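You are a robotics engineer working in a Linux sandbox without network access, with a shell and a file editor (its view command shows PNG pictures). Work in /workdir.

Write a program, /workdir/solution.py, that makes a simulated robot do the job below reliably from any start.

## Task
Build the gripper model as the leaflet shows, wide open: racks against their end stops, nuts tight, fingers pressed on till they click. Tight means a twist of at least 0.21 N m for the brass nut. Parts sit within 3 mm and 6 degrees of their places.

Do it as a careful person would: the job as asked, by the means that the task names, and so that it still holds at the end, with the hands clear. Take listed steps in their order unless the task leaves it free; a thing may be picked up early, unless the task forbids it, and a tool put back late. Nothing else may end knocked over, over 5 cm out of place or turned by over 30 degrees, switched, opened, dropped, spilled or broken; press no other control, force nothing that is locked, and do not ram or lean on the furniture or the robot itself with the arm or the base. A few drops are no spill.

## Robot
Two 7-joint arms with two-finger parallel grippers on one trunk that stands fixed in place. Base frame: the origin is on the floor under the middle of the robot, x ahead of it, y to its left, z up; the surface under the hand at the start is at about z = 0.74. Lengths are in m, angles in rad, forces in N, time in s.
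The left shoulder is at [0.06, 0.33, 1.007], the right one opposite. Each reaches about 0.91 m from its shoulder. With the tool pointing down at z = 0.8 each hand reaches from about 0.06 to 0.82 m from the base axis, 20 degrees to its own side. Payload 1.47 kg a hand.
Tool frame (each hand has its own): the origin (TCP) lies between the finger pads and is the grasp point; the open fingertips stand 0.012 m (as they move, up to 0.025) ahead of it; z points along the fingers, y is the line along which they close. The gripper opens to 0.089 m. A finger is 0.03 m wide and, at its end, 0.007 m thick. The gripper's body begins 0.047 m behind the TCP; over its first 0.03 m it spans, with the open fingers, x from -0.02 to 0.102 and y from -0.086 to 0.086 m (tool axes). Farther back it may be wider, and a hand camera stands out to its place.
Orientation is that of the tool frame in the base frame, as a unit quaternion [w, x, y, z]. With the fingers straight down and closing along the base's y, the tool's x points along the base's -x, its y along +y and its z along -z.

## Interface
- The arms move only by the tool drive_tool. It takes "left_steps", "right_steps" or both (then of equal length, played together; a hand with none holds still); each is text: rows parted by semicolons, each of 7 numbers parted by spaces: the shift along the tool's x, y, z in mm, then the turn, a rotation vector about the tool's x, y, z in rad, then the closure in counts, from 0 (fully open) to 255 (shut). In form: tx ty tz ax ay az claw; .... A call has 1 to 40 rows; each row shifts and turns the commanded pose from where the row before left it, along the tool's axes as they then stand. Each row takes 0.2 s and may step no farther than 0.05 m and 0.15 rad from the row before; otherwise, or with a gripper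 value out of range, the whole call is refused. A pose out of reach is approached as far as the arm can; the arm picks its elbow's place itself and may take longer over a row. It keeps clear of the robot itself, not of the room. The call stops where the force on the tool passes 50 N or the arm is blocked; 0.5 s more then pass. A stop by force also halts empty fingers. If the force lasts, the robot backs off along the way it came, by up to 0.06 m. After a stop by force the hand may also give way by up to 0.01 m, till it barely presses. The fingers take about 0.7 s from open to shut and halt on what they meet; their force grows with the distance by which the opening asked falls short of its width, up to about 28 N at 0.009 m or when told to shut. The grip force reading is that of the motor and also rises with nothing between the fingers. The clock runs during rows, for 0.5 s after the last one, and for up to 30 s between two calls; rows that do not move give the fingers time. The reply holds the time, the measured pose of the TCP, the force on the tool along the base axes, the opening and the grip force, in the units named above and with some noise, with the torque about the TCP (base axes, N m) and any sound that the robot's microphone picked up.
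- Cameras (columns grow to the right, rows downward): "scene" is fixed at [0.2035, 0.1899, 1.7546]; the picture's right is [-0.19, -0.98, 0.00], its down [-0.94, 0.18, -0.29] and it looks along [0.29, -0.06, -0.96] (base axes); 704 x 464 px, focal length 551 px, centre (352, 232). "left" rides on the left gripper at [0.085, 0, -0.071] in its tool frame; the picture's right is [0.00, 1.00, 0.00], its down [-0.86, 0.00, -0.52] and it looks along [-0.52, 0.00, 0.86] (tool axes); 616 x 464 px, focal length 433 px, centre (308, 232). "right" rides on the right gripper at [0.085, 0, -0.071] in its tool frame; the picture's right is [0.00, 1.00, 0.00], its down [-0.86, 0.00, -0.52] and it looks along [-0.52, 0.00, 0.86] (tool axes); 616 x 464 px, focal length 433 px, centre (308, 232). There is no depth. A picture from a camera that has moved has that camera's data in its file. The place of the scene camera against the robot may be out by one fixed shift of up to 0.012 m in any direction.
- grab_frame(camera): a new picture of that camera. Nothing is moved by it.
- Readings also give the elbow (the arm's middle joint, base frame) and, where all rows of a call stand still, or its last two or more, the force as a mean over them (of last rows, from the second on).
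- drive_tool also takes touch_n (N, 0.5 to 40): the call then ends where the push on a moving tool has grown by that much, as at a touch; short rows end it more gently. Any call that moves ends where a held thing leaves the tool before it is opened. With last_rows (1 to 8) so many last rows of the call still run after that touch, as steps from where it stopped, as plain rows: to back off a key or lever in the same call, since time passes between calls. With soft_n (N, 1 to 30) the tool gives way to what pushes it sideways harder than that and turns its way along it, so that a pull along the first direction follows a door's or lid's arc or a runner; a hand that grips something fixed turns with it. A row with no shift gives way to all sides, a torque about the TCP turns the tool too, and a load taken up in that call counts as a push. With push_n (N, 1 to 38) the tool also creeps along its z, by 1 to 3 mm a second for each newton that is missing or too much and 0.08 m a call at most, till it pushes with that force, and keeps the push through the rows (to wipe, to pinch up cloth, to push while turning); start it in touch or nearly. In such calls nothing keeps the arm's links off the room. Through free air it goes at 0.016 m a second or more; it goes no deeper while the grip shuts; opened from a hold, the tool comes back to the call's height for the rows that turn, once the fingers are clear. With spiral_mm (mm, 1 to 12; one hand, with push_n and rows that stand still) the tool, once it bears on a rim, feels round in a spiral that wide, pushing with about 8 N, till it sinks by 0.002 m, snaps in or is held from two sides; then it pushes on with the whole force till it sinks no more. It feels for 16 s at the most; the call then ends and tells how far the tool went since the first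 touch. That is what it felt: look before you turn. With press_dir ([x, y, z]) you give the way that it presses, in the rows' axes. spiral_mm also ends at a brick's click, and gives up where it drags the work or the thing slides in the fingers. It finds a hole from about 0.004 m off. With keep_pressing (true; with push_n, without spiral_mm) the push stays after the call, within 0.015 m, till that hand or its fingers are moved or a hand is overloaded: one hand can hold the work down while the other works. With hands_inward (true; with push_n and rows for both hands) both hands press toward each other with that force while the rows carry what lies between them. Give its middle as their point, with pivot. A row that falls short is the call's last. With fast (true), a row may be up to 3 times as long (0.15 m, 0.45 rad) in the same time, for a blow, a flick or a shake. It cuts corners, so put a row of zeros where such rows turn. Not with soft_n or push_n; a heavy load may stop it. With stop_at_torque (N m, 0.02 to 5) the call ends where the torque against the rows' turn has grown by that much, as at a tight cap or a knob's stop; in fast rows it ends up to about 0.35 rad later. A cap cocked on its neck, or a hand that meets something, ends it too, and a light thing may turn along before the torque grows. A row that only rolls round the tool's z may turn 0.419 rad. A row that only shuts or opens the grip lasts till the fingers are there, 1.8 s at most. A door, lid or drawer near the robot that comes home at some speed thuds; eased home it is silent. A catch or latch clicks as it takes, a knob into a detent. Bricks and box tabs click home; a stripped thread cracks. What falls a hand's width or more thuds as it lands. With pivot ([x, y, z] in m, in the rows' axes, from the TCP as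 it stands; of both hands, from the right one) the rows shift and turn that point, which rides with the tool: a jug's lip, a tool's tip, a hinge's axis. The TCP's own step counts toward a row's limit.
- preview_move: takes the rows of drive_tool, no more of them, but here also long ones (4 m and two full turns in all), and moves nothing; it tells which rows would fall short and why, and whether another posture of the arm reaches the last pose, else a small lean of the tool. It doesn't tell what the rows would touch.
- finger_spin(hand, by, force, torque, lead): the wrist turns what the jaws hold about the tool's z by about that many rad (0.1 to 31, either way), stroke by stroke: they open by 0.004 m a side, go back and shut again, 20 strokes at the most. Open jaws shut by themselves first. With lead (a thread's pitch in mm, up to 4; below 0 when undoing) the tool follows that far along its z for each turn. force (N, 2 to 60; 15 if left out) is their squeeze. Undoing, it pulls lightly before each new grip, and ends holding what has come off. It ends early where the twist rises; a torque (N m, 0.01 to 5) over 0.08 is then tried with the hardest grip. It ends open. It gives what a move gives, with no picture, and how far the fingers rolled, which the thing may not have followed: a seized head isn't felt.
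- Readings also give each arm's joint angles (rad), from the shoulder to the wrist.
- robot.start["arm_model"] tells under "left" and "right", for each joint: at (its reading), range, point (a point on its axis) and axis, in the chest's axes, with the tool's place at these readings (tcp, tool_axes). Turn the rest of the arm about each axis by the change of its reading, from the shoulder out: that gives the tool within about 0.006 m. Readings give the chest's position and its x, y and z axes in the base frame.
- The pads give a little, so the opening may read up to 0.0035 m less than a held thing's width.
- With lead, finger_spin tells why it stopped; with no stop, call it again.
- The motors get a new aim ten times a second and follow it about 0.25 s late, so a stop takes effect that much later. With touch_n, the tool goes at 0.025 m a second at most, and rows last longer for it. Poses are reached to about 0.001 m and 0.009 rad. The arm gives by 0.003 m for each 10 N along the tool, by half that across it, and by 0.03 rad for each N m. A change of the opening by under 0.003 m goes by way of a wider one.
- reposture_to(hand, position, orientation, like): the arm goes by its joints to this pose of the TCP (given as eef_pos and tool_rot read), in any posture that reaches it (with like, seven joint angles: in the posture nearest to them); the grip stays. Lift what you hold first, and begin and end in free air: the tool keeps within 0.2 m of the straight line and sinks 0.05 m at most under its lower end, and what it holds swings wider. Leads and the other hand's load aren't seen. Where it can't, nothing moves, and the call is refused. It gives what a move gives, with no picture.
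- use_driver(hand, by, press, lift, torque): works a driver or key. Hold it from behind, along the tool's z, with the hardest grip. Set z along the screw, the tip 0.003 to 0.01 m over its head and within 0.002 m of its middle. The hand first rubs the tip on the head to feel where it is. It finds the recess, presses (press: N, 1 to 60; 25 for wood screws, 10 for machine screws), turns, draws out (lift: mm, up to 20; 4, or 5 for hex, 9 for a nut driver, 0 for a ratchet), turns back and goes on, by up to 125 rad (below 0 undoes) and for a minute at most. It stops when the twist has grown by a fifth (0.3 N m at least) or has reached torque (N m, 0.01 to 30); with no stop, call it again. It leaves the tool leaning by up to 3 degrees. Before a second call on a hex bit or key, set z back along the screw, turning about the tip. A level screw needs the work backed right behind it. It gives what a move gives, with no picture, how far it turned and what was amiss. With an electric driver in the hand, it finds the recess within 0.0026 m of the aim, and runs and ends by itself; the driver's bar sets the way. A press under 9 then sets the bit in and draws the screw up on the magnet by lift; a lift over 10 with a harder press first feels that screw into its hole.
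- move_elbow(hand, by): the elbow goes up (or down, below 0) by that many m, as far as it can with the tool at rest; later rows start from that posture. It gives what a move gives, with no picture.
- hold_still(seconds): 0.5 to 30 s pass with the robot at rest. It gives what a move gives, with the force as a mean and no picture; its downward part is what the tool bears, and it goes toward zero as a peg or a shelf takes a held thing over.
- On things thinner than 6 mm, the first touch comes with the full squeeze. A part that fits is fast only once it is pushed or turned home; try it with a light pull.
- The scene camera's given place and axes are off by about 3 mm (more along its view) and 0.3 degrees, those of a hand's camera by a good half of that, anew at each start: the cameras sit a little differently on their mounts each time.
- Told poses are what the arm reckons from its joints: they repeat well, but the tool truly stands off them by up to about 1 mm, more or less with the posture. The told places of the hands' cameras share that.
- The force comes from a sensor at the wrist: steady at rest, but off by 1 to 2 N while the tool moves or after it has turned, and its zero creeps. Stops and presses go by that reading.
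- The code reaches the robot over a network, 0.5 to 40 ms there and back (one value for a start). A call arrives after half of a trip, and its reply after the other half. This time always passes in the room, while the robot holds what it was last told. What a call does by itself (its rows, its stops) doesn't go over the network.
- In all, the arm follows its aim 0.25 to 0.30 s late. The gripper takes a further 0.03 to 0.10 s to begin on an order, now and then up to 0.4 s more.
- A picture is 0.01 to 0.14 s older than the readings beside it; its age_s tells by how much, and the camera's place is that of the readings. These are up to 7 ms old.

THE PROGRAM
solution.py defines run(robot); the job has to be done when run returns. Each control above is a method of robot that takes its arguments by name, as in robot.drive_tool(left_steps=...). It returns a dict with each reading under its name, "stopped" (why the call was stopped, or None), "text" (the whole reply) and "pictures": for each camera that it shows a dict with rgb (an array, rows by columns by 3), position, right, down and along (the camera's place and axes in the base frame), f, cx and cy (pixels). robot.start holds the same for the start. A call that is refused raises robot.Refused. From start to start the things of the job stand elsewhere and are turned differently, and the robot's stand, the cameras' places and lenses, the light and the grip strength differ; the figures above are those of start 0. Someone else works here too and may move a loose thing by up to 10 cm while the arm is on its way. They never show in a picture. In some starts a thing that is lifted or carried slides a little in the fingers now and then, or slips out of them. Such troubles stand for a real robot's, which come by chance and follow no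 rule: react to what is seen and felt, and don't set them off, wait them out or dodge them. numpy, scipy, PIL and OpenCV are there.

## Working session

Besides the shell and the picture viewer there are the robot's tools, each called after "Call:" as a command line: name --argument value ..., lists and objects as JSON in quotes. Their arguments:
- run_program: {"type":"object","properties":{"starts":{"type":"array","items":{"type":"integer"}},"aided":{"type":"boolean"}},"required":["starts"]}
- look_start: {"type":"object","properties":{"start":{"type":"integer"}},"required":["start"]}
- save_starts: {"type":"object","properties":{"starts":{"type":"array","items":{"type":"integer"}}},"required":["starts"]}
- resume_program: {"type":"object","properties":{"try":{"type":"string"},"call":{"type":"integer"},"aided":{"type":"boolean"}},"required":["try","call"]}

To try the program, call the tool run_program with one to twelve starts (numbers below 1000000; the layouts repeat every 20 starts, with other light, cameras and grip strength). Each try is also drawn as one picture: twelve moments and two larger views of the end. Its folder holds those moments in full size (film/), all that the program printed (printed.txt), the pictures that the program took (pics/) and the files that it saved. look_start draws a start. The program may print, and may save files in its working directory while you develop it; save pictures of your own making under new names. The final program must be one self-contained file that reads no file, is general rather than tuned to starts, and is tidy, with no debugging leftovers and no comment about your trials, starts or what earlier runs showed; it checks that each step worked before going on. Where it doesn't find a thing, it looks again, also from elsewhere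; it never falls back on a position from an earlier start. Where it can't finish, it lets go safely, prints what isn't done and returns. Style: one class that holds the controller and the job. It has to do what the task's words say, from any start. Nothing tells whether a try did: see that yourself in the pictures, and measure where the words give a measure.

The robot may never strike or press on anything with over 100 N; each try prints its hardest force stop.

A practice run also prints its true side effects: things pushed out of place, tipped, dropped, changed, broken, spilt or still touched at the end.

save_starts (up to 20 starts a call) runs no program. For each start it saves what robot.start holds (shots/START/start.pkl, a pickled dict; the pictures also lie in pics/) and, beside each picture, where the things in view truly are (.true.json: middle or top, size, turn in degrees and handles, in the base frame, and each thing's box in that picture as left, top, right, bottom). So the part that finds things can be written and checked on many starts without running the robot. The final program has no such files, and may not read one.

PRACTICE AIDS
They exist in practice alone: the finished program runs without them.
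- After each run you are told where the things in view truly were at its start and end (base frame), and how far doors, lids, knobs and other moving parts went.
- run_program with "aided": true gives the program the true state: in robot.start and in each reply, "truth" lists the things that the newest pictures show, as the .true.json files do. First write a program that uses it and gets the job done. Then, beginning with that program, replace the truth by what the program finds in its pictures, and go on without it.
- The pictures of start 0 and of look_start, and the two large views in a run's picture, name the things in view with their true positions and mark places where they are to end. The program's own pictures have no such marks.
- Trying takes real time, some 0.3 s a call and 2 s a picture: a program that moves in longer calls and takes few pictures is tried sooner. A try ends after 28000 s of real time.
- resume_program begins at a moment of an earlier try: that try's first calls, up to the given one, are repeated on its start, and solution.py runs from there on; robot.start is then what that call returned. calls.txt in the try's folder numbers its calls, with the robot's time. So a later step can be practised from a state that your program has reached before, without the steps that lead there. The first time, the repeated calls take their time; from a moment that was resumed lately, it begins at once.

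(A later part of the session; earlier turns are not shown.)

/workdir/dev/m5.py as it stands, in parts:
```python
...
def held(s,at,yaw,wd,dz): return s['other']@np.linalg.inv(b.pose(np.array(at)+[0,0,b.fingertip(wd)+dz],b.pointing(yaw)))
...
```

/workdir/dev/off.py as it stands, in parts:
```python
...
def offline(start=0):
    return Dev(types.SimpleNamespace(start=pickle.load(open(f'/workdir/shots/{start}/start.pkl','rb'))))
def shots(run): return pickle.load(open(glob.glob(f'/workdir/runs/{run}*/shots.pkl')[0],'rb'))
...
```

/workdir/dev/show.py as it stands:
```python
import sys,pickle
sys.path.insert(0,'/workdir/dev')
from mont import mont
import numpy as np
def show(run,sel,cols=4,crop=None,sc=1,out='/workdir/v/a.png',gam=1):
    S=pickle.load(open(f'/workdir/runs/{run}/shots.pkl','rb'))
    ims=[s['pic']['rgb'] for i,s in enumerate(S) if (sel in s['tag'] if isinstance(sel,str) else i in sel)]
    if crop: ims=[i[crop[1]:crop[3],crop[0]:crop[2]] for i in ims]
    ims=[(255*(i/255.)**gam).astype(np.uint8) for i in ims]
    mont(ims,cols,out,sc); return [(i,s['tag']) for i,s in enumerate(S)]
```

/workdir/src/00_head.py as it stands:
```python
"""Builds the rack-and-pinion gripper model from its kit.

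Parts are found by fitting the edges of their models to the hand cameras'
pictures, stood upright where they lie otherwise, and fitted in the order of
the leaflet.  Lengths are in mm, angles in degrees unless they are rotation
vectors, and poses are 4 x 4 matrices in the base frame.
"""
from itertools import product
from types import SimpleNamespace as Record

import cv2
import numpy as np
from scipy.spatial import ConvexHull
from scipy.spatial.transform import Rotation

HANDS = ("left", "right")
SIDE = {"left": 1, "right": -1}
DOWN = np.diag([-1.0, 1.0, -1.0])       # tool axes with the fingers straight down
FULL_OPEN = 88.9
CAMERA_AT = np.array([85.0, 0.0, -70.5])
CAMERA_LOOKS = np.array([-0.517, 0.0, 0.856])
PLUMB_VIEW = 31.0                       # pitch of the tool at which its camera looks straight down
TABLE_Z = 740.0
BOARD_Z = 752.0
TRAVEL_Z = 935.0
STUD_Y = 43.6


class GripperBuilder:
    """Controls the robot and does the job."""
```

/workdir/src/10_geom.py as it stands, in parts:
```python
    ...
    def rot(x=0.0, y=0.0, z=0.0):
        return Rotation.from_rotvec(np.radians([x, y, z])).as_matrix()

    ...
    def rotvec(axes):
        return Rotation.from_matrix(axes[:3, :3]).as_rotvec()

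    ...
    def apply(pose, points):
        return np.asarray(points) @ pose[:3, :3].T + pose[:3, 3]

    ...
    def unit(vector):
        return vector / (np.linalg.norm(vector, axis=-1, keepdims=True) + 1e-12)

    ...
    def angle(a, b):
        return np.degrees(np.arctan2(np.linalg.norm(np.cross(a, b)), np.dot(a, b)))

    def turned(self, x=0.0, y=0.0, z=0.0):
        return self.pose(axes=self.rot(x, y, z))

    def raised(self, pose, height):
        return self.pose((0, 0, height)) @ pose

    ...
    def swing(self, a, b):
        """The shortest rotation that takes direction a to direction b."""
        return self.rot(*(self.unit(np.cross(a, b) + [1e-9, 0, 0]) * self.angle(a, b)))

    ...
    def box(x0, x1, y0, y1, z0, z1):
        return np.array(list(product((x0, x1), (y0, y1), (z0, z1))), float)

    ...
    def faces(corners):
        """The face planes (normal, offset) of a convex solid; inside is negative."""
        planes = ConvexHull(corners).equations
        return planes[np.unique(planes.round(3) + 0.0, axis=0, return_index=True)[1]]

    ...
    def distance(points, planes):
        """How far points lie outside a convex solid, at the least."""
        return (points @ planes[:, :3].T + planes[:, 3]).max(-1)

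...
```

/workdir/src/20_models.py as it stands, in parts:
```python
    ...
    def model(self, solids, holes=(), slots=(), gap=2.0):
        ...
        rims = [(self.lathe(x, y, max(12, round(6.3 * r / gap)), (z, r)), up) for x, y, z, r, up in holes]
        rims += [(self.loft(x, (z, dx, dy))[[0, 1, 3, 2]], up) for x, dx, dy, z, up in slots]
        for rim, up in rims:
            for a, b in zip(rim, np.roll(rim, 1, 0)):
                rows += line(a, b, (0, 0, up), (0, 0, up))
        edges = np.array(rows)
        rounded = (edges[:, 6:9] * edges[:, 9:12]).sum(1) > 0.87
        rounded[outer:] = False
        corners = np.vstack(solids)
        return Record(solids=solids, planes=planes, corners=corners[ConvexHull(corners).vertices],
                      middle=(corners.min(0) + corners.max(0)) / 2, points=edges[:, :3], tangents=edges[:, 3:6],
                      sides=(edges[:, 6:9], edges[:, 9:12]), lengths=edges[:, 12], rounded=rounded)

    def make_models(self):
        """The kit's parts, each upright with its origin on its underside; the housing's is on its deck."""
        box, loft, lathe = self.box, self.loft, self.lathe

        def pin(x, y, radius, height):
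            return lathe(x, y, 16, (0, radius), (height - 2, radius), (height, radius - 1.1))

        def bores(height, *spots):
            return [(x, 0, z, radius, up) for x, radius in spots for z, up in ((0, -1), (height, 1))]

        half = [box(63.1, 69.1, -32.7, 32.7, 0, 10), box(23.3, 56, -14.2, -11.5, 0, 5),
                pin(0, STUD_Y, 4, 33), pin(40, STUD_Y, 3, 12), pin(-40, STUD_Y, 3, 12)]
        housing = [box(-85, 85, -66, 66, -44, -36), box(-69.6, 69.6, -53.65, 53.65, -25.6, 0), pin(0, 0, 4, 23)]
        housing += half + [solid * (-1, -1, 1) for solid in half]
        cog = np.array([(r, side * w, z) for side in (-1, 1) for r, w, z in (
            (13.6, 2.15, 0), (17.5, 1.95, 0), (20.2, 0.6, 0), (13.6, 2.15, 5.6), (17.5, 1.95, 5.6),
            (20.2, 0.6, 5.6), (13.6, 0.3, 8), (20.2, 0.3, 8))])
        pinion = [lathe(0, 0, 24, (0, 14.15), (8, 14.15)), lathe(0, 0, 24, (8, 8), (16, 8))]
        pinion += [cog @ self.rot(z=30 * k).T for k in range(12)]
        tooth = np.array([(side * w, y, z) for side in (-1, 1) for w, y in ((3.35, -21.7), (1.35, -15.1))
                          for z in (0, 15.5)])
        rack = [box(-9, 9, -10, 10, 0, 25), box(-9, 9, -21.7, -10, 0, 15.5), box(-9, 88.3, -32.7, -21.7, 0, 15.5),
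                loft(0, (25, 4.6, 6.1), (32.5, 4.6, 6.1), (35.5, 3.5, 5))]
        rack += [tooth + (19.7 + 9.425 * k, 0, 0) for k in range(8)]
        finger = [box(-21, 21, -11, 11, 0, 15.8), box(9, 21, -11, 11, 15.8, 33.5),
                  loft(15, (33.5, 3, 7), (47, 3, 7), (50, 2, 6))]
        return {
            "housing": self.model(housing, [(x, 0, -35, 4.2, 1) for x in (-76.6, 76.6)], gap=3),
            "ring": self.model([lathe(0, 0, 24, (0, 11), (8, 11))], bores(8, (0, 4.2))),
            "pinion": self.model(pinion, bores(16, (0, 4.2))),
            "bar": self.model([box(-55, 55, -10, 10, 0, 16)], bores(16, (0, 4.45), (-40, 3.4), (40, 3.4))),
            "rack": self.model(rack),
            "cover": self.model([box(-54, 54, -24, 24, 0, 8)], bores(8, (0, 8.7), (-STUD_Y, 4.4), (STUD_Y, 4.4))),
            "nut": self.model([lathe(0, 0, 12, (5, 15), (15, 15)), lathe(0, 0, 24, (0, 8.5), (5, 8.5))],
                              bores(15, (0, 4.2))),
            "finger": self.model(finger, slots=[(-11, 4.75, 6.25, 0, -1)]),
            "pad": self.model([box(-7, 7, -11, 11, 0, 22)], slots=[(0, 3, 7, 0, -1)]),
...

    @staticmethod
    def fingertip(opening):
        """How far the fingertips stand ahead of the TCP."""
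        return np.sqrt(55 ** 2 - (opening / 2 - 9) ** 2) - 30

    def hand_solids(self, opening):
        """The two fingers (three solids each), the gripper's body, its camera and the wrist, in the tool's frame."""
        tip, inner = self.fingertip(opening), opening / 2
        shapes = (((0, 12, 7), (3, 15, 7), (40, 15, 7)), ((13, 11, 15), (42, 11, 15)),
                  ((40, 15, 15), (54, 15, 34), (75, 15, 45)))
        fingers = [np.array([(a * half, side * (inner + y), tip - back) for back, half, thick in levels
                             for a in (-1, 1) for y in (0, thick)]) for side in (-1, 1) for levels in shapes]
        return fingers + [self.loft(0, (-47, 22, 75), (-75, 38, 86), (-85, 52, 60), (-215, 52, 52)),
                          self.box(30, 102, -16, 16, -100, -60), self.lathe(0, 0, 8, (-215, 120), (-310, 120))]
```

View /workdir/v/a.png

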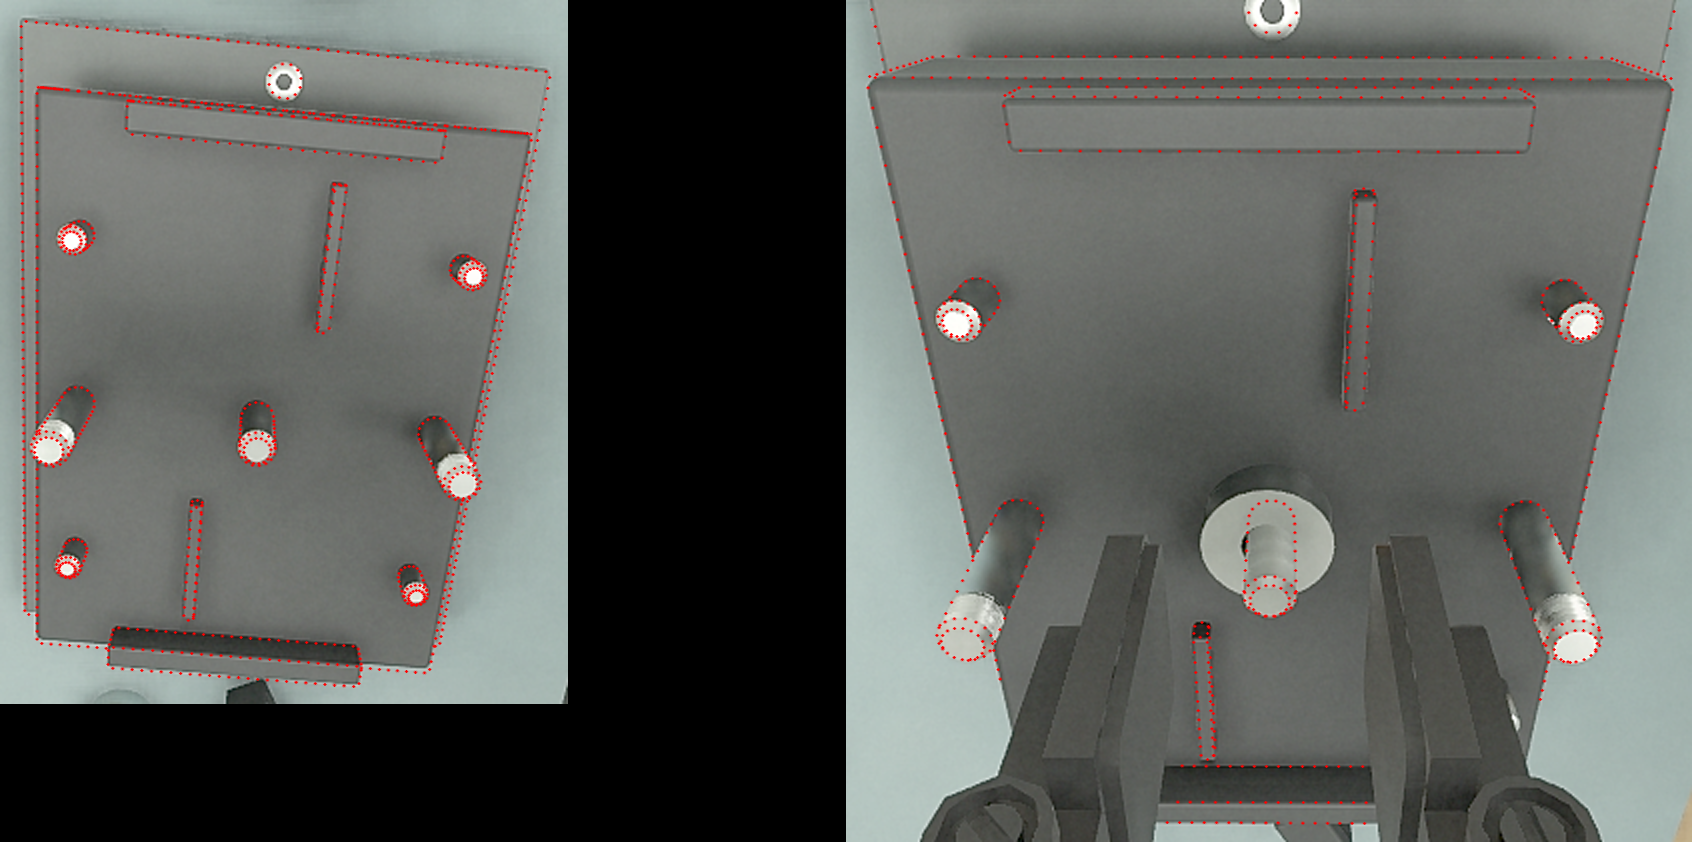

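Call:
run_program --starts '[11]' --aided true

```text
start 11: the program ran to its end; ended at 56 s after 29 calls; force stops 0; side effects: none; picture: runs/012_start11/film.png
truly, at the start (base frame, m): gripper housing middle [0.375, 0.1, 0.791], turned -90.0 degrees; thrust ring middle [0.41, 0.23, 0.756], turned 37.0 degrees; pinion middle [0.277, -0.094, 0.76], turned 157.0 degrees; cover plate middle [0.525, 0.06, 0.756], turned 163.0 degrees; guide bar middle [0.548, 0.261, 0.76], turned -112.0 degrees; gear rack middle [0.438, 0.31, 0.77], turned -88.0 degrees; finger pad middle [0.364, 0.223, 0.763], turned -153.0 degrees; guide bar middle [0.505, -0.24, 0.748], turned 5.0 degrees; gear rack middle [0.436, -0.123, 0.77], turned 132.0 degrees; finger pad middle [0.365, -0.009, 0.763], turned -97.0 degrees; brass nut middle [0.295, 0.327, 0.759], turned 69.0 degrees; gripper finger middle [0.399, 0.401, 0.777], turned 4.0 degrees; brass nut middle [0.279, -0.217, 0.759], turned -159.0 degrees; gripper finger middle [0.332, -0.147, 0.777], turned -174.0 degrees; gripper kit board middle [0.4, 0.1, 0.746], turned -90.0 degrees; yellow plug middle [0.477, 0.477, 0.746], turned -11.0 degrees
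truly, at the end (base frame, m): gripper housing middle [0.375, 0.1, 0.791], turned -90.0 degrees; thrust ring middle [0.41, 0.23, 0.756], turned 37.0 degrees; pinion middle [0.277, -0.094, 0.76], turned 157.0 degrees; cover plate middle [0.525, 0.06, 0.756], turned 163.0 degrees; guide bar middle [0.548, 0.261, 0.76], turned -112.0 degrees; gear rack middle [0.438, 0.31, 0.77], turned -88.0 degrees; finger pad middle [0.364, 0.223, 0.763], turned -153.0 degrees; guide bar middle [0.505, -0.24, 0.748], turned 5.0 degrees; gear rack middle [0.436, -0.123, 0.77], turned 132.0 degrees; finger pad middle [0.365, -0.009, 0.763], turned -97.0 degrees; brass nut middle [0.295, 0.327, 0.759], turned 69.0 degrees; gripper finger middle [0.399, 0.401, 0.777], turned 4.0 degrees; brass nut middle [0.279, -0.217, 0.759], turned -159.0 degrees; gripper finger middle [0.332, -0.147, 0.777], turned -174.0 degrees; gripper kit board middle [0.4, 0.1, 0.746], turned -90.0 degrees; gripper leaflet middle [0.713, 0.188, 0.873], turned -95.0 degrees
far  [ 0.48  0.34  0.4  -0.09  0.13  0.12] [ 0.28  0.14  0.6  -0.09  0.13  0.12]
 near [-0.06 -0.09  0.4  -0.09  0.13  0.12]
 slow [ 0.24  0.21 -0.1  -0.09  0.13  0.12]
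far  [ 0.38  0.44  0.6  -0.25 -0.07  0.05] [ 0.28  0.34  0.8  -0.25 -0.07  0.05]
 near [-0.11  0.07 -0.1  -0.25 -0.07  0.05]
 slow [ 0.49 -0.33  0.2  -0.25 -0.07  0.05]
far  [ 0.49 -0.22  0.1   0.14 -0.21 -0.07] [ 0.49 -0.22  0.1   0.04 -0.34 -0.18]
 near [ 0.02 -0.38  0.4   0.14 -0.21 -0.18]
 slow [ 0.32 -0.48 -0.1   0.14 -0.21 -0.18]
far  [ 0.13  0.3  -0.2   0.09 -0.07 -0.16] [ 0.13 -0.    0.1   0.09 -0.07 -0.1 ]
 near [ 0.93  0.25 -0.1   0.09 -0.07 -0.1 ]
 slow [ 0.53  0.15  0.    0.09 -0.07 -0.1 ]
far  [ 1.12  0.69  0.4   0.04  0.11 -0.11] [ 0.72  0.59  0.4  -0.11  0.04 -0.11]
 near [ 0.62  0.26  0.1   0.    0.   -0.11]
 slow [ 0.52  0.36  0.3   0.    0.   -0.11]
far  [0.4  0.53 0.   0.02 0.26 0.16] [ 0.3   0.43  0.2  -0.04  0.11  0.16]
 near [ 0.53  0.43  0.1  -0.04  0.11  0.16]
 slow [ 0.33  0.23 -0.2  -0.04  0.11  0.16]
far  [ 0.7  -0.1   0.5  -0.01  0.11  0.26] [ 1.1   0.1   0.4  -0.12  0.11  0.26]
 near [ 0.45  0.15  0.1  -0.12  0.11  0.26]
 slow [ 0.75 -0.05  0.   -0.11 -0.01  0.26]
```

```bash
cd /workdir
python3 - <<'EOF'
p='/workdir/src/20_models.py'; s=open(p).read()
s=s.replace("(height - 2, radius), (height, radius - 1.1)","(height - 1.3, radius), (height, radius - 1)")
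i=s.index("        half = ["); j=s.index("        housing += half")
s=s[:i]+'''        half = [box(63, 69.1, -32.9, 32.9, 0, 9.8), box(23.3, 56.2, -14.3, -11.7, 0, 4.8),
                pin(0, STUD_Y, 4, 32.2), pin(40, STUD_Y, 3, 11.3), pin(-40, STUD_Y, 3, 11.3)]
        housing = [box(-85, 85, -66, 66, -46, -36), box(-70, 70, -53.6, 53.6, -26.5, 0), pin(0, 0, 4, 22.5)]
'''+s[j:]
s=s.replace("[(x, 0, -35, 4.2, 1) for x in (-76.6, 76.6)]","[(x, 0, -35.3, 4.2, 1) for x in (-77, 77)]")
s=s.replace('''        corners = np.vstack(solids)
        return Record(solids=solids, planes=planes, corners=corners[ConvexHull(corners).vertices],
                      middle=(corners.min(0) + corners.max(0)) / 2, points=edges[:, :3], tangents=edges[:, 3:6],
                      sides=(edges[:, 6:9], edges[:, 9:12]), lengths=edges[:, 12], rounded=rounded)
''','''        corners = np.vstack(solids)
        corners = corners[ConvexHull(corners).vertices]
        low, high = corners.min(0), corners.max(0)
        volumes = [ConvexHull(solid).volume for solid in solids]
        return Record(planes=planes, corners=corners, low=low, high=high, middle=(low + high) / 2,
                      weight_at=np.average([solid.mean(0) for solid in solids], axis=0, weights=volumes),
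                      points=edges[:, :3], tangents=edges[:, 3:6], sides=(edges[:, 6:9], edges[:, 9:12]),
                      lengths=edges[:, 12], rounded=rounded)
''')
s=s.replace('''            "ring": self.model(''','''            "board": self.model([box(-150, 150, -320, 320, -12, 0)], gap=4),
            "ring": self.model(''')
i=s.index("    @staticmethod\n    def fingertip")
s=s[:i]+'''    def describe_part(self, kind):
        """Adds a part's symmetries, the ways that it can lie and the ways to hold it to its model."""
        model = self.models[kind]
        folds, reversible = SYMMETRY[kind]
        model.symmetries = [self.turned(x=flip) @ self.turned(z=360 * k / folds)
                            for flip in (0, 180)[:1 + reversible] for k in range(folds)]
        model.rests = []
        for plane in self.faces(model.corners):
            axes = self.swing(-plane[:3], UP)
            corners = (model.corners - model.weight_at) @ axes.T
            base = corners[corners[:, 2] < corners[:, 2].min() + 0.3, :2]
            if ConvexHull(base).equations[:, 2].max() < -1:
                model.rests.append(axes)
        grips = [self.pinch_grips(model, *pinch) for pinch in PINCHES[kind]]
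        model.grips = [grip for some in grips for grip in some]

    def pinch_grips(self, model, centre, turn, width, half_length, half_height):
        """The firm grips on a pair of opposite faces, each with the tool's pose in the part's frame."""
        frame = self.pose(centre, self.rot(*turn))
        face = np.array(list(product(np.linspace(-1, 1, 15) * half_length, [0], np.linspace(-1, 1, 9) * half_height)))
        face = self.apply(frame, face)
        tip, grips = self.fingertip(width), []
        for lean, flip in product(range(0, 360, 15), (0, 180)):
            leaned = frame @ self.turned(y=lean) @ self.turned(z=flip)
            for shift, depth in product(SHIFTS[half_length > 25], (-4, -1, 2.5, 5, 8)):
                pose = leaned @ self.pose((shift, 0, depth - tip))
                local = (face - pose[:3, 3]) @ pose[:3, :3]
                covered = (np.abs(local[:, 0]) < 14) & (local[:, 2] < tip - 0.5) & (local[:, 2] > tip - 35)
                if covered.sum() < 4:
                    continue
                spread = np.linalg.norm(face[covered].std(0))
                lever = np.linalg.norm(face[covered].mean(0) - model.weight_at)
                if spread > 1.5:
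                    grips.append(Record(pose=pose, width=width, centred=shift == 0,
                                        cost=12 / spread + lever / 15 + abs(shift) / 12))
        return grips

'''+s[i:]
s=s.replace("(-47, 22, 75), (-75, 38, 86), (-85, 52, 60), (-215, 52, 52)),","(-47, 24, 52), (-75, 38, 54), (-85, 52, 54), (-215, 52, 52)),")
s+='''    def hand_model(self, opening):
        opening = int(min(opening, FULL_OPEN))
        if opening not in self.models:
            self.models[opening] = self.model(self.hand_solids(opening), gap=5)
        return self.models[opening]

'''
open(p,'w').write(s)

p='/workdir/src/00_head.py'; s=open(p).read()
s=s.replace('TRAVEL_Z = 935.0\nSTUD_Y = 43.6\n','''UP = np.array([0.0, 0.0, 1.0])
STUD_Y = 43.6

# Per part: how often it repeats round its upright axis, and whether it may be turned over.
SYMMETRY = {"ring": (12, True), "pinion": (12, False), "bar": (2, True), "rack": (1, False),
            "cover": (2, True), "nut": (12, False), "finger": (1, False), "pad": (2, False)}

# Pairs of faces to hold a part by: their middle, the turn of a frame whose y runs from one to
# the other, their distance, and their half sizes along that frame's x and z.
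PINCHES = {
    "ring": [((0, 0, 4), (0, 0, yaw), 22, 1, 4) for yaw in range(0, 180, 30)],
    "pinion": [pinch for yaw in range(0, 180, 30) for pinch in (
        ((0, 0, 12), (0, 0, yaw), 16, 1, 4), ((0, 0, 4), (0, 0, yaw + 15), 39.5, 1, 3.6))],
    "bar": [((0, 0, 8), (0, 0, 0), 20, 55, 8), ((0, 0, 8), (90, 0, 0), 16, 55, 10)],
    "rack": [((0, 0, 20.5), (0, 0, 90), 18, 10, 4.5), ((0, 0, 20.5), (0, 0, 0), 20, 9, 4.5)],
    "cover": [((0, 0, 4), (0, 0, 0), 48, 54, 4)],
    "nut": [((0, 0, 10), (0, 0, yaw + 15), 29, 3.8, 5) for yaw in range(0, 180, 30)],
    "finger": [((-3, 0, 8), (0, 0, 0), 22, 18, 8), ((15, 0, 22), (0, 0, 0), 22, 6, 11),
               ((0, 0, 8), (0, 0, 90), 42, 11, 8)],
    "pad": [((0, 0, 11), (0, 0, 90), 14, 11, 11), ((0, 0, 11), (0, 0, 0), 22, 7, 11)],
}
# Sideways places of the fingers on a short face and on a long one.
SHIFTS = {False: (0, -6, 6, -12, 12), True: (0, -18, 18, -36, 36, -50, 50)}
''')
open(p,'w').write(s)

p='/workdir/src/10_geom.py'; s=open(p).read()
s=s.replace('''        return self.rot(*(self.unit(np.cross(a, b) + [1e-9, 0, 0]) * self.angle(a, b)))''','''        axis = np.cross(a, b) + 1e-9 * np.cross(a, (0.6, 0.8, 0))
        return self.rot(*(axis / np.linalg.norm(axis) * self.angle(a, b)))''')
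open(p,'w').write(s)
EOF
cat > src/05_init.py <<'EOF'
    def __init__(self, robot):
        self.robot = robot
        self.tool = {}
        self.take(robot.start)
        self.claw = dict.fromkeys(HANDS, 0)
        self.mount = {hand: np.zeros(6) for hand in HANDS}
        self.models = self.make_models()
        for kind in SYMMETRY:
            self.describe_part(kind)
        self.housing = None     # its pose
        self.scenery = []       # things of the room to keep clear of
        self.loose = []         # parts where they were last seen
        self.built = []         # steps that are done
        self.held = None        # the part in a hand

EOF
cat > src/30_motion.py <<'EOF'
    # -------------------------------------------------------------------- motion

    def take(self, reply):
        """Keeps the readings of a reply and returns why its call stopped, if it did."""
        self.reading = reply
        for hand in HANDS:
            w, x, y, z = reply[hand + "_tool_rot"]
            axes = Rotation.from_quat([x, y, z, w]).as_matrix()
            self.tool[hand] = self.pose(np.array(reply[hand + "_eef_pos"]) * 1000, axes)
        return reply.get("stopped")

    def width(self, hand):
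        return self.reading[hand + "_width"] * 1000

    def force(self, hand):
        return np.array(self.reading[hand + "_wrist_force"])

    def pointing(self, heading, pitch=0.0):
        """Tool axes; at heading 0 the camera is on the robot's side of the fingers."""
        return self.rot(z=heading) @ self.rot(y=pitch) @ DOWN

    def view_pose(self, point, heading, pitch, distance):
        """The tool pose at which the camera looks at a point from a distance."""
        axes = self.pointing(heading, pitch)
        return self.pose(point - axes @ (CAMERA_AT + distance * CAMERA_LOOKS), axes)

    def twist(self, hand, pose):
        """Splits a tool pose into a lean and a heading, and tells the wrist's winding there."""
        lean = self.swing(-UP, pose[:3, 2])
        flat = lean.T @ pose[:3, :3] @ DOWN
        heading = np.degrees(np.arctan2(flat[1, 0], flat[0, 0]))
        bearing = np.degrees(np.arctan2(pose[1, 3] - 330 * SIDE[hand], pose[0, 3] - 60))
        return self.rotvec(lean), heading, (SIDE[hand] * (heading - bearing) + 30) % 360 - 30

    def strain(self, hand, pose):
        """How awkward a pose is for the arm: a wrist near its limits, or fingers that point back."""
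        lean, _, winding = self.twist(hand, pose)
        outward = self.unit(pose[:2, 3] - (60, 330 * SIDE[hand]))
        return (abs(winding - 140) / 140) ** 4 + 2 * max(0, -pose[:2, 2] @ outward) + np.linalg.norm(lean)

    def leg(self, hand, start, end, winding, pace):
        """Poses along a straight line, turning the way that the wrist can follow."""
        lean0, heading0, wound0 = self.twist(hand, start)
        lean1, heading1, wound1 = self.twist(hand, end)
        wound0 += 360 * round((winding - wound0) / 360)
        for other in (wound1 - 360, wound1 + 360):
            if -45 < other < 345 and abs(other - wound0) < abs(wound1 - wound0):
                wound1 = other
        turn = heading1 - heading0
        turn += 360 * round((SIDE[hand] * (wound1 - wound0) - turn) / 360)
        shift = end[:3, 3] - start[:3, 3]
        sweep = np.hypot(np.radians(turn), np.linalg.norm(lean1 - lean0))
        count = int(np.ceil(max(np.linalg.norm(shift) / pace, sweep / (max(pace, 40) / 320), 1)))
        poses = []
        for part in np.arange(1, count + 1) / count:
            lean = Rotation.from_rotvec(lean0 + part * (lean1 - lean0)).as_matrix()
            poses.append(self.pose(start[:3, 3] + part * shift, lean @ self.pointing(heading0 + part * turn)))
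        return poses, wound1

    def path(self, hand, stations, pace=40.0):
        """The poses from the tool's through the stations, at most pace apart."""
        poses = [self.tool[hand]]
        winding = 180 + np.degrees(self.reading[hand + "_joint angles"][6])
        for station in stations:
            more, winding = self.leg(hand, poses[-1], station, winding, pace)
            poses += more
        return poses

    def rows(self, hand, poses):
        steps = [np.linalg.inv(before) @ after for before, after in zip(poses, poses[1:])]
        rows = [[f"{value:.5f}" for value in (*step[:3, 3], *self.rotvec(step))] for step in steps]
        return {hand + "_steps": "; ".join(" ".join(row + [str(self.claw[hand])]) for row in rows)}

    def reaches(self, hand, stations):
        """Whether the arm can follow a path through the stations."""
        try:
            reply = self.robot.preview_move(**self.rows(hand, self.path(hand, stations, 220)))
        except self.robot.Refused:
            return False
        return "fall short" not in reply["text"]

    def drive(self, hand, poses, **options):
        """Drives from the first pose through the others and returns why it stopped, if it did."""
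        for first in range(0, len(poses) - 1, 40):
            stop = self.take(self.robot.drive_tool(**self.rows(hand, poses[first:first + 41]), **options))
            if stop:
                return stop
        return None

    def stay(self, hand, rows=1, **options):
        return self.drive(hand, [self.tool[hand]] * (rows + 1), **options)

    def feel(self, hand, goal, force, pace=3.0):
        """Moves slowly toward a pose and tells whether a touch ended the move."""
        return bool(self.drive(hand, self.path(hand, [goal], pace), touch_n=force))

    def move(self, hand, *stations, pace=40.0, within=3.0):
        """Moves through free air and comes to rest at the last station."""
        goal = stations[-1]
        for _ in range(3):
            stop = self.drive(hand, self.path(hand, stations, pace) + [goal])
            if stop:
                raise RuntimeError(f"the {hand} hand was {stop}")
            error = np.linalg.inv(goal) @ self.tool[hand]
            miss = max(np.linalg.norm(error[:3, 3]), 60 * np.linalg.norm(self.rotvec(error)))
            if miss < within:
                return
            stations = [goal]
        if miss > 3:
            raise RuntimeError(f"the {hand} hand fell short of its goal")

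    def set_opening(self, hand, opening):
        self.claw[hand] = int(np.clip(round(255 * (1 - opening / FULL_OPEN)), 0, 255))
        self.stay(hand)

EOF
cat > src/60_plan.py <<'EOF'
    # ------------------------------------------------------------------ planning

    def things(self, but=None):
        """The models and poses of all that is known to stand on the table."""
        things = self.scenery + [(self.models[part.kind], part.pose) for part in self.loose if part is not but]
        if self.housing is not None:
            things += [(self.models["housing"], self.housing)]
            things += [(self.models[step.kind], self.housing @ step.seat) for step in self.built]
        return things

    def clearance(self, body, pose, things, enough=6.0):
        """The gap between a body and the table with its things, as far as it is under what is enough."""
        least = min(enough, self.apply(pose, body.corners)[:, 2].min() - TABLE_Z)
        for model, at in things:
            relative = np.linalg.inv(at) @ pose
            for first, second, between in ((body, model, relative), (model, body, np.linalg.inv(relative))):
                corners = self.apply(between, first.corners)
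                if least < 0 or (corners.min(0) > second.high + least).any() \
                        or (corners.max(0) < second.low - least).any():
                    break
                points = self.apply(between, first.points)
                points = points[((points > second.low - least) & (points < second.high + least)).all(1)]
                if len(points):
                    least = min(least, *(self.distance(points, planes).min() for planes in second.planes))
        return least

    def grip_clearance(self, grip, pose, play, things):
        """The gap round a hand at a part's pose, both holding it and opened by the play."""
        tool = pose @ grip.pose
        gap = self.clearance(self.hand_model(grip.width + play), tool, things)
        return min(gap, self.clearance(self.hand_model(grip.width), tool, things)) if gap > 0 else gap

    def floor_at(self, point):
        """The height of the board or the table under a point."""
        return BOARD_Z if (np.abs(self.apply(np.linalg.inv(self.board), point)[:2]) < (150, 320)).all() else TABLE_Z

    def lying(self, model, axes, spot, floor):
        """The pose of a part that rests on a floor with its middle over a spot."""
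        middle = axes @ model.middle
        return self.pose((*(spot[:2] - middle[:2]), floor - (model.corners @ axes[2]).min()), axes)

    def usable(self, model, axes):
        """Which of a part's grips keep the hand over the level of the part's lowest point."""
        poses = np.array([grip.pose for grip in model.grips])
        widths = np.array([grip.width for grip in model.grips])
        ups = axes[2] @ poses[:, :3]
        lowest = np.zeros(len(poses))
        for width in set(widths):
            corners = np.vstack([self.hand_model(width + play).corners for play in (0, 12)])
            lowest[widths == width] = (ups[widths == width, :3] @ corners.T).min(1)
        return (lowest + ups[:, 3] > (model.corners @ axes[2]).min() + 1) & (ups[:, 2] < -0.4)

    def turns_to_upright(self, model):
        """For each rest of a part, its usable grips and the number of regrips that stand the part upright."""
        usable = [self.usable(model, axes) for axes in model.rests]
        turns = [0 if self.lean(model, axes) < 5 else 9 for axes in model.rests]
        for _, first, second in product(range(3), range(len(turns)), range(len(turns))):
            if (usable[first] & usable[second]).any():
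                turns[first] = min(turns[first], turns[second] + 1)
        return sorted(zip(turns, model.rests, usable), key=lambda rest: rest[0])

    def lean(self, model, axes):
        """How far a part is from upright."""
        return min(self.angle(axes[:3, :3] @ symmetry[:3, 2], UP) for symmetry in model.symmetries)

    def picks(self, hand, part, grips):
        """Yields those grips with which the hand gets round the part, the best first."""
        things = self.things(but=part)
        itself = [(self.models[part.kind], part.pose)]
        grips = sorted(grips, key=lambda grip: grip.cost + self.strain(hand, part.pose @ grip.pose))
        for play, margin in ((16, 2.5), (9, 0.9)):
            found = 0
            for grip in grips[:250]:
                tool = part.pose @ grip.pose
                wide = self.hand_model(grip.width + play)
                if self.clearance(wide, tool, itself) > 0.9 and self.grip_clearance(grip, part.pose, play, things) > 0.9 \
                        and all(self.clearance(wide, tool @ self.pose((0, 0, -back)), things + itself) > margin
                                for back in (3, 20, 45)):
                    yield Record(hand=hand, part=part, grip=grip, play=play, tool=tool)
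                    found += 1
                    if found == 12:
                        break

    def with_route(self, pick, pose):
        """Completes a plan with the part's goal, if the arm can get from the pick to there."""
        place = pose @ pick.grip.pose
        lift = self.raised(pick.tool, 100)
        stations = [lift, pick.tool, lift, self.raised(place, 70), place]
        if self.reaches(pick.hand, stations):
            return Record(**vars(pick), goal=pose)
        return None

    def plan_direct(self, hand, part, step):
        """A pick from which the part can go straight to its seat."""
        model, things = self.models[part.kind], self.things(but=part)
        grips = [grip for grip in model.grips if (grip.centred or part.kind != "nut")
                 and self.lean(model, -grip.pose[:3, :3].T) < 1 and (part.pose @ grip.pose)[2, 2] < -0.55]
        previews = 0
        for pick in self.picks(hand, part, grips):
            seats = [self.housing @ step.seat @ symmetry for symmetry in model.symmetries]
            seats = [seat for seat in seats if (seat @ pick.grip.pose)[2, 2] < -0.9]
            for seat in sorted(seats, key=lambda seat: self.strain(hand, seat @ pick.grip.pose))[:6]:
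                if self.grip_clearance(pick.grip, seat, RELEASE, things) > 0.9:
                    previews += 1
                    plan = self.with_route(pick, seat)
                    if plan or previews == 12:
                        return plan
                    break
        return None

    def free_spots(self, hand, part):
        """Places on the board with room round them, near the part and in easy reach of the hand."""
        spots = self.apply(self.board, [(x, y, 0) for x in range(-90, 91, 15) for y in range(-260, 261, 20)])
        points = np.vstack([self.apply(pose, model.points[::3]) for model, pose in self.things(but=part)])
        points = points[points[:, 2] > BOARD_Z + 2]
        room = np.array([np.linalg.norm(points[:, :2] - spot[:2], axis=1).min() for spot in spots])
        cost = (np.linalg.norm(spots - part.pose[:3, 3], axis=1) / 12 - np.minimum(room, 90)
                + np.linalg.norm(spots[:, :2] - (430, 230 * SIDE[hand]), axis=1) / 8)
        chosen = []
        for spot in spots[np.argsort(cost)]:
            if all(np.linalg.norm(spot - other) > 55 for other in chosen):
                chosen.append(spot)
        return chosen[:5]

    def set_downs(self, hand, part, grip, axes, spots):
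        """Yields poses on free spots in which the hand can leave a part, the easiest first."""
        model, things = self.models[part.kind], self.things(but=part)
        others = [thing for thing in things if thing[0] is not self.models["board"]]
        for spot in spots:
            poses = [self.lying(model, self.rot(z=yaw) @ axes, spot, BOARD_Z) for yaw in range(0, 360, 20)]
            for pose in sorted(poses, key=lambda pose: self.strain(hand, pose @ grip.pose))[:9]:
                if self.clearance(model, self.raised(pose, 4), others, 14) >= 14 \
                        and self.clearance(self.hand_model(grip.width + 14), self.raised(pose @ grip.pose, 6), others) >= 6:
                    yield pose
                    break

    def plan_regrip(self, hand, part):
        """A pick and a free spot that bring the part nearer to standing upright in the open."""
        model, spots = self.models[part.kind], self.free_spots(hand, part)
        here = self.usable(model, part.pose[:3, :3])
        previews = 0
        for _, axes, usable in self.turns_to_upright(model):
            grips = [grip for grip, good in zip(model.grips, here & usable) if good]
            for pick in islice(self.picks(hand, part, grips), 8):
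                for pose in islice(self.set_downs(hand, part, pick.grip, axes, spots), 2):
                    previews += 1
                    plan = self.with_route(pick, pose)
                    if plan or previews == 30:
                        return plan
        return None

    def route(self, hand, goal):
        """Stations that take the hand, and what it holds, over everything to a pose."""
        things = self.things()
        bodies = [(self.hand_model(self.width(hand)), np.eye(4))]
        if self.held and self.held.hand == hand:
            bodies.append((self.models[self.held.part.kind], np.linalg.inv(self.held.grip)))
        top = max([840.0] + [self.apply(pose, model.corners)[:, 2].max() + 12 for model, pose in things
                             if model is not self.models.get("leaflet")])
        for extra in (0, 30, 70, 120, 180):
            stations = []
            for pose in (self.tool[hand], goal):
                lowest = min(self.apply(pose @ at, body.corners)[:, 2].min() for body, at in bodies)
                stations.append(self.raised(pose, max(0, top + extra - lowest)))
            poses = self.path(hand, stations, 70)
            poses = poses[len(self.path(hand, stations[:1], 70)) - 1:]
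            if all(self.clearance(body, pose @ at, things, 10) >= 10 for pose in poses for body, at in bodies):
                break
        return stations + [goal]

    def travel(self, hand, goal, **options):
        """Moves a hand to a pose, after putting the other hand out of its way."""
        other = HANDS[hand == "left"]
        if np.linalg.norm(self.tool[other][:3, 3] - self.parked(other)[:3, 3]) > 20:
            self.move(other, *self.route(other, self.parked(other)))
        self.move(hand, *self.route(hand, goal), **options)

    def parked(self, hand):
        return self.pose((300, 470 * SIDE[hand], 1060), self.pointing(150 * SIDE[hand]))

EOF
sed -i 's/from itertools import product/from itertools import islice, product/; s/^STUD_Y = 43.6/STUD_Y = 43.6\nRELEASE = 7.0                           # how much the fingers open to leave a part/' src/00_head.py
cat > dev/t1.py <<'EOF'
from off import *
import time
t=time.time(); b=offline(); print(time.time()-t)
for k in SYMMETRY:
    m=b.models[k]; t=time.time()
    R=b.turns_to_upright(m)
    print(k,len(m.grips),len(m.points),'com',m.weight_at,round(time.time()-t,2))
    seen=[]
    for n,ax,u in R:
        if not any(b.angle(s[:3,:3]@ax[2],o)<16 for o in seen for s in m.symmetries):
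            seen.append(ax[2]); print('    ',n,ax[2],u.sum(),'best',min([round(g.cost,1) for g,x in zip(m.grips,u&R[0][2]) if x],default=None))
print(len(b.hand_model(30).points))
EOF
cd dev; python3 t1.py
```

```text
1.6476483345031738
ring 4320 170 com [-0.  0.  4.] 0.11
     0 [-0.  0.  1.] 132 best 6.7
     9 [ 0.99  0.13 -0.  ] 78 best None
pinion 8640 890 com [-0.   -0.    5.52] 0.18
     0 [-0.  0.  1.] 996 best 5.0
     1 [0.97 0.26 0.  ] 732 best 5.5
     2 [ 0.  0. -1.] 996 best None
bar 2000 368 com [0. 0. 8.] 0.04
     0 [-0.  0.  1.] 142 best 1.7
     1 [ 1. -0.  0.] 626 best 2.1
     2 [-0.  1.  0.] 182 best None
rack 2320 770 com [ 25.45 -16.97   9.78] 0.04
     0 [-0.  0.  1.] 704 best 3.9
     1 [ 1. -0.  0.] 210 best 4.8
     1 [-0.  1.  0.] 398 best 4.0
     1 [-0.31 -0.95  0.  ] 146 best 5.4
     2 [-0.    0.59 -0.81] 342 best None
cover 800 438 com [0. 0. 4.] 0.04
     0 [-0.  0.  1.] 54 best 1.9
     1 [ 1. -0.  0.] 244 best 3.8
     9 [-0.  1.  0.] 0 best None
nut 6072 278 com [-0.    0.    8.93] 0.08
     0 [-0.  0.  1.] 1200 best 3.1
     1 [0.97 0.26 0.  ] 292 best 3.7
     2 [ 0.  0. -1.] 588 best None
finger 3600 332 com [ 4.37  0.   14.  ] 0.05
     0 [-0.  0.  1.] 750 best 1.7
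     1 [ 1. -0.  0.] 758 best 1.7
     1 [-0.  1.  0.] 256 best 2.9
     1 [-0. -1.  0.] 256 best 2.9
     1 [-1. -0.  0.] 524 best 2.5
     2 [ 0.71 -0.   -0.71] 730 best None
pad 2400 136 com [ 0.  0. 11.] 0.04
     0 [-0.  0.  1.] 524 best 1.6
     1 [ 1. -0.  0.] 174 best 3.2
     1 [-0.  1.  0.] 262 best 2.4
     2 [ 0.  0. -1.] 524 best None
1136
```

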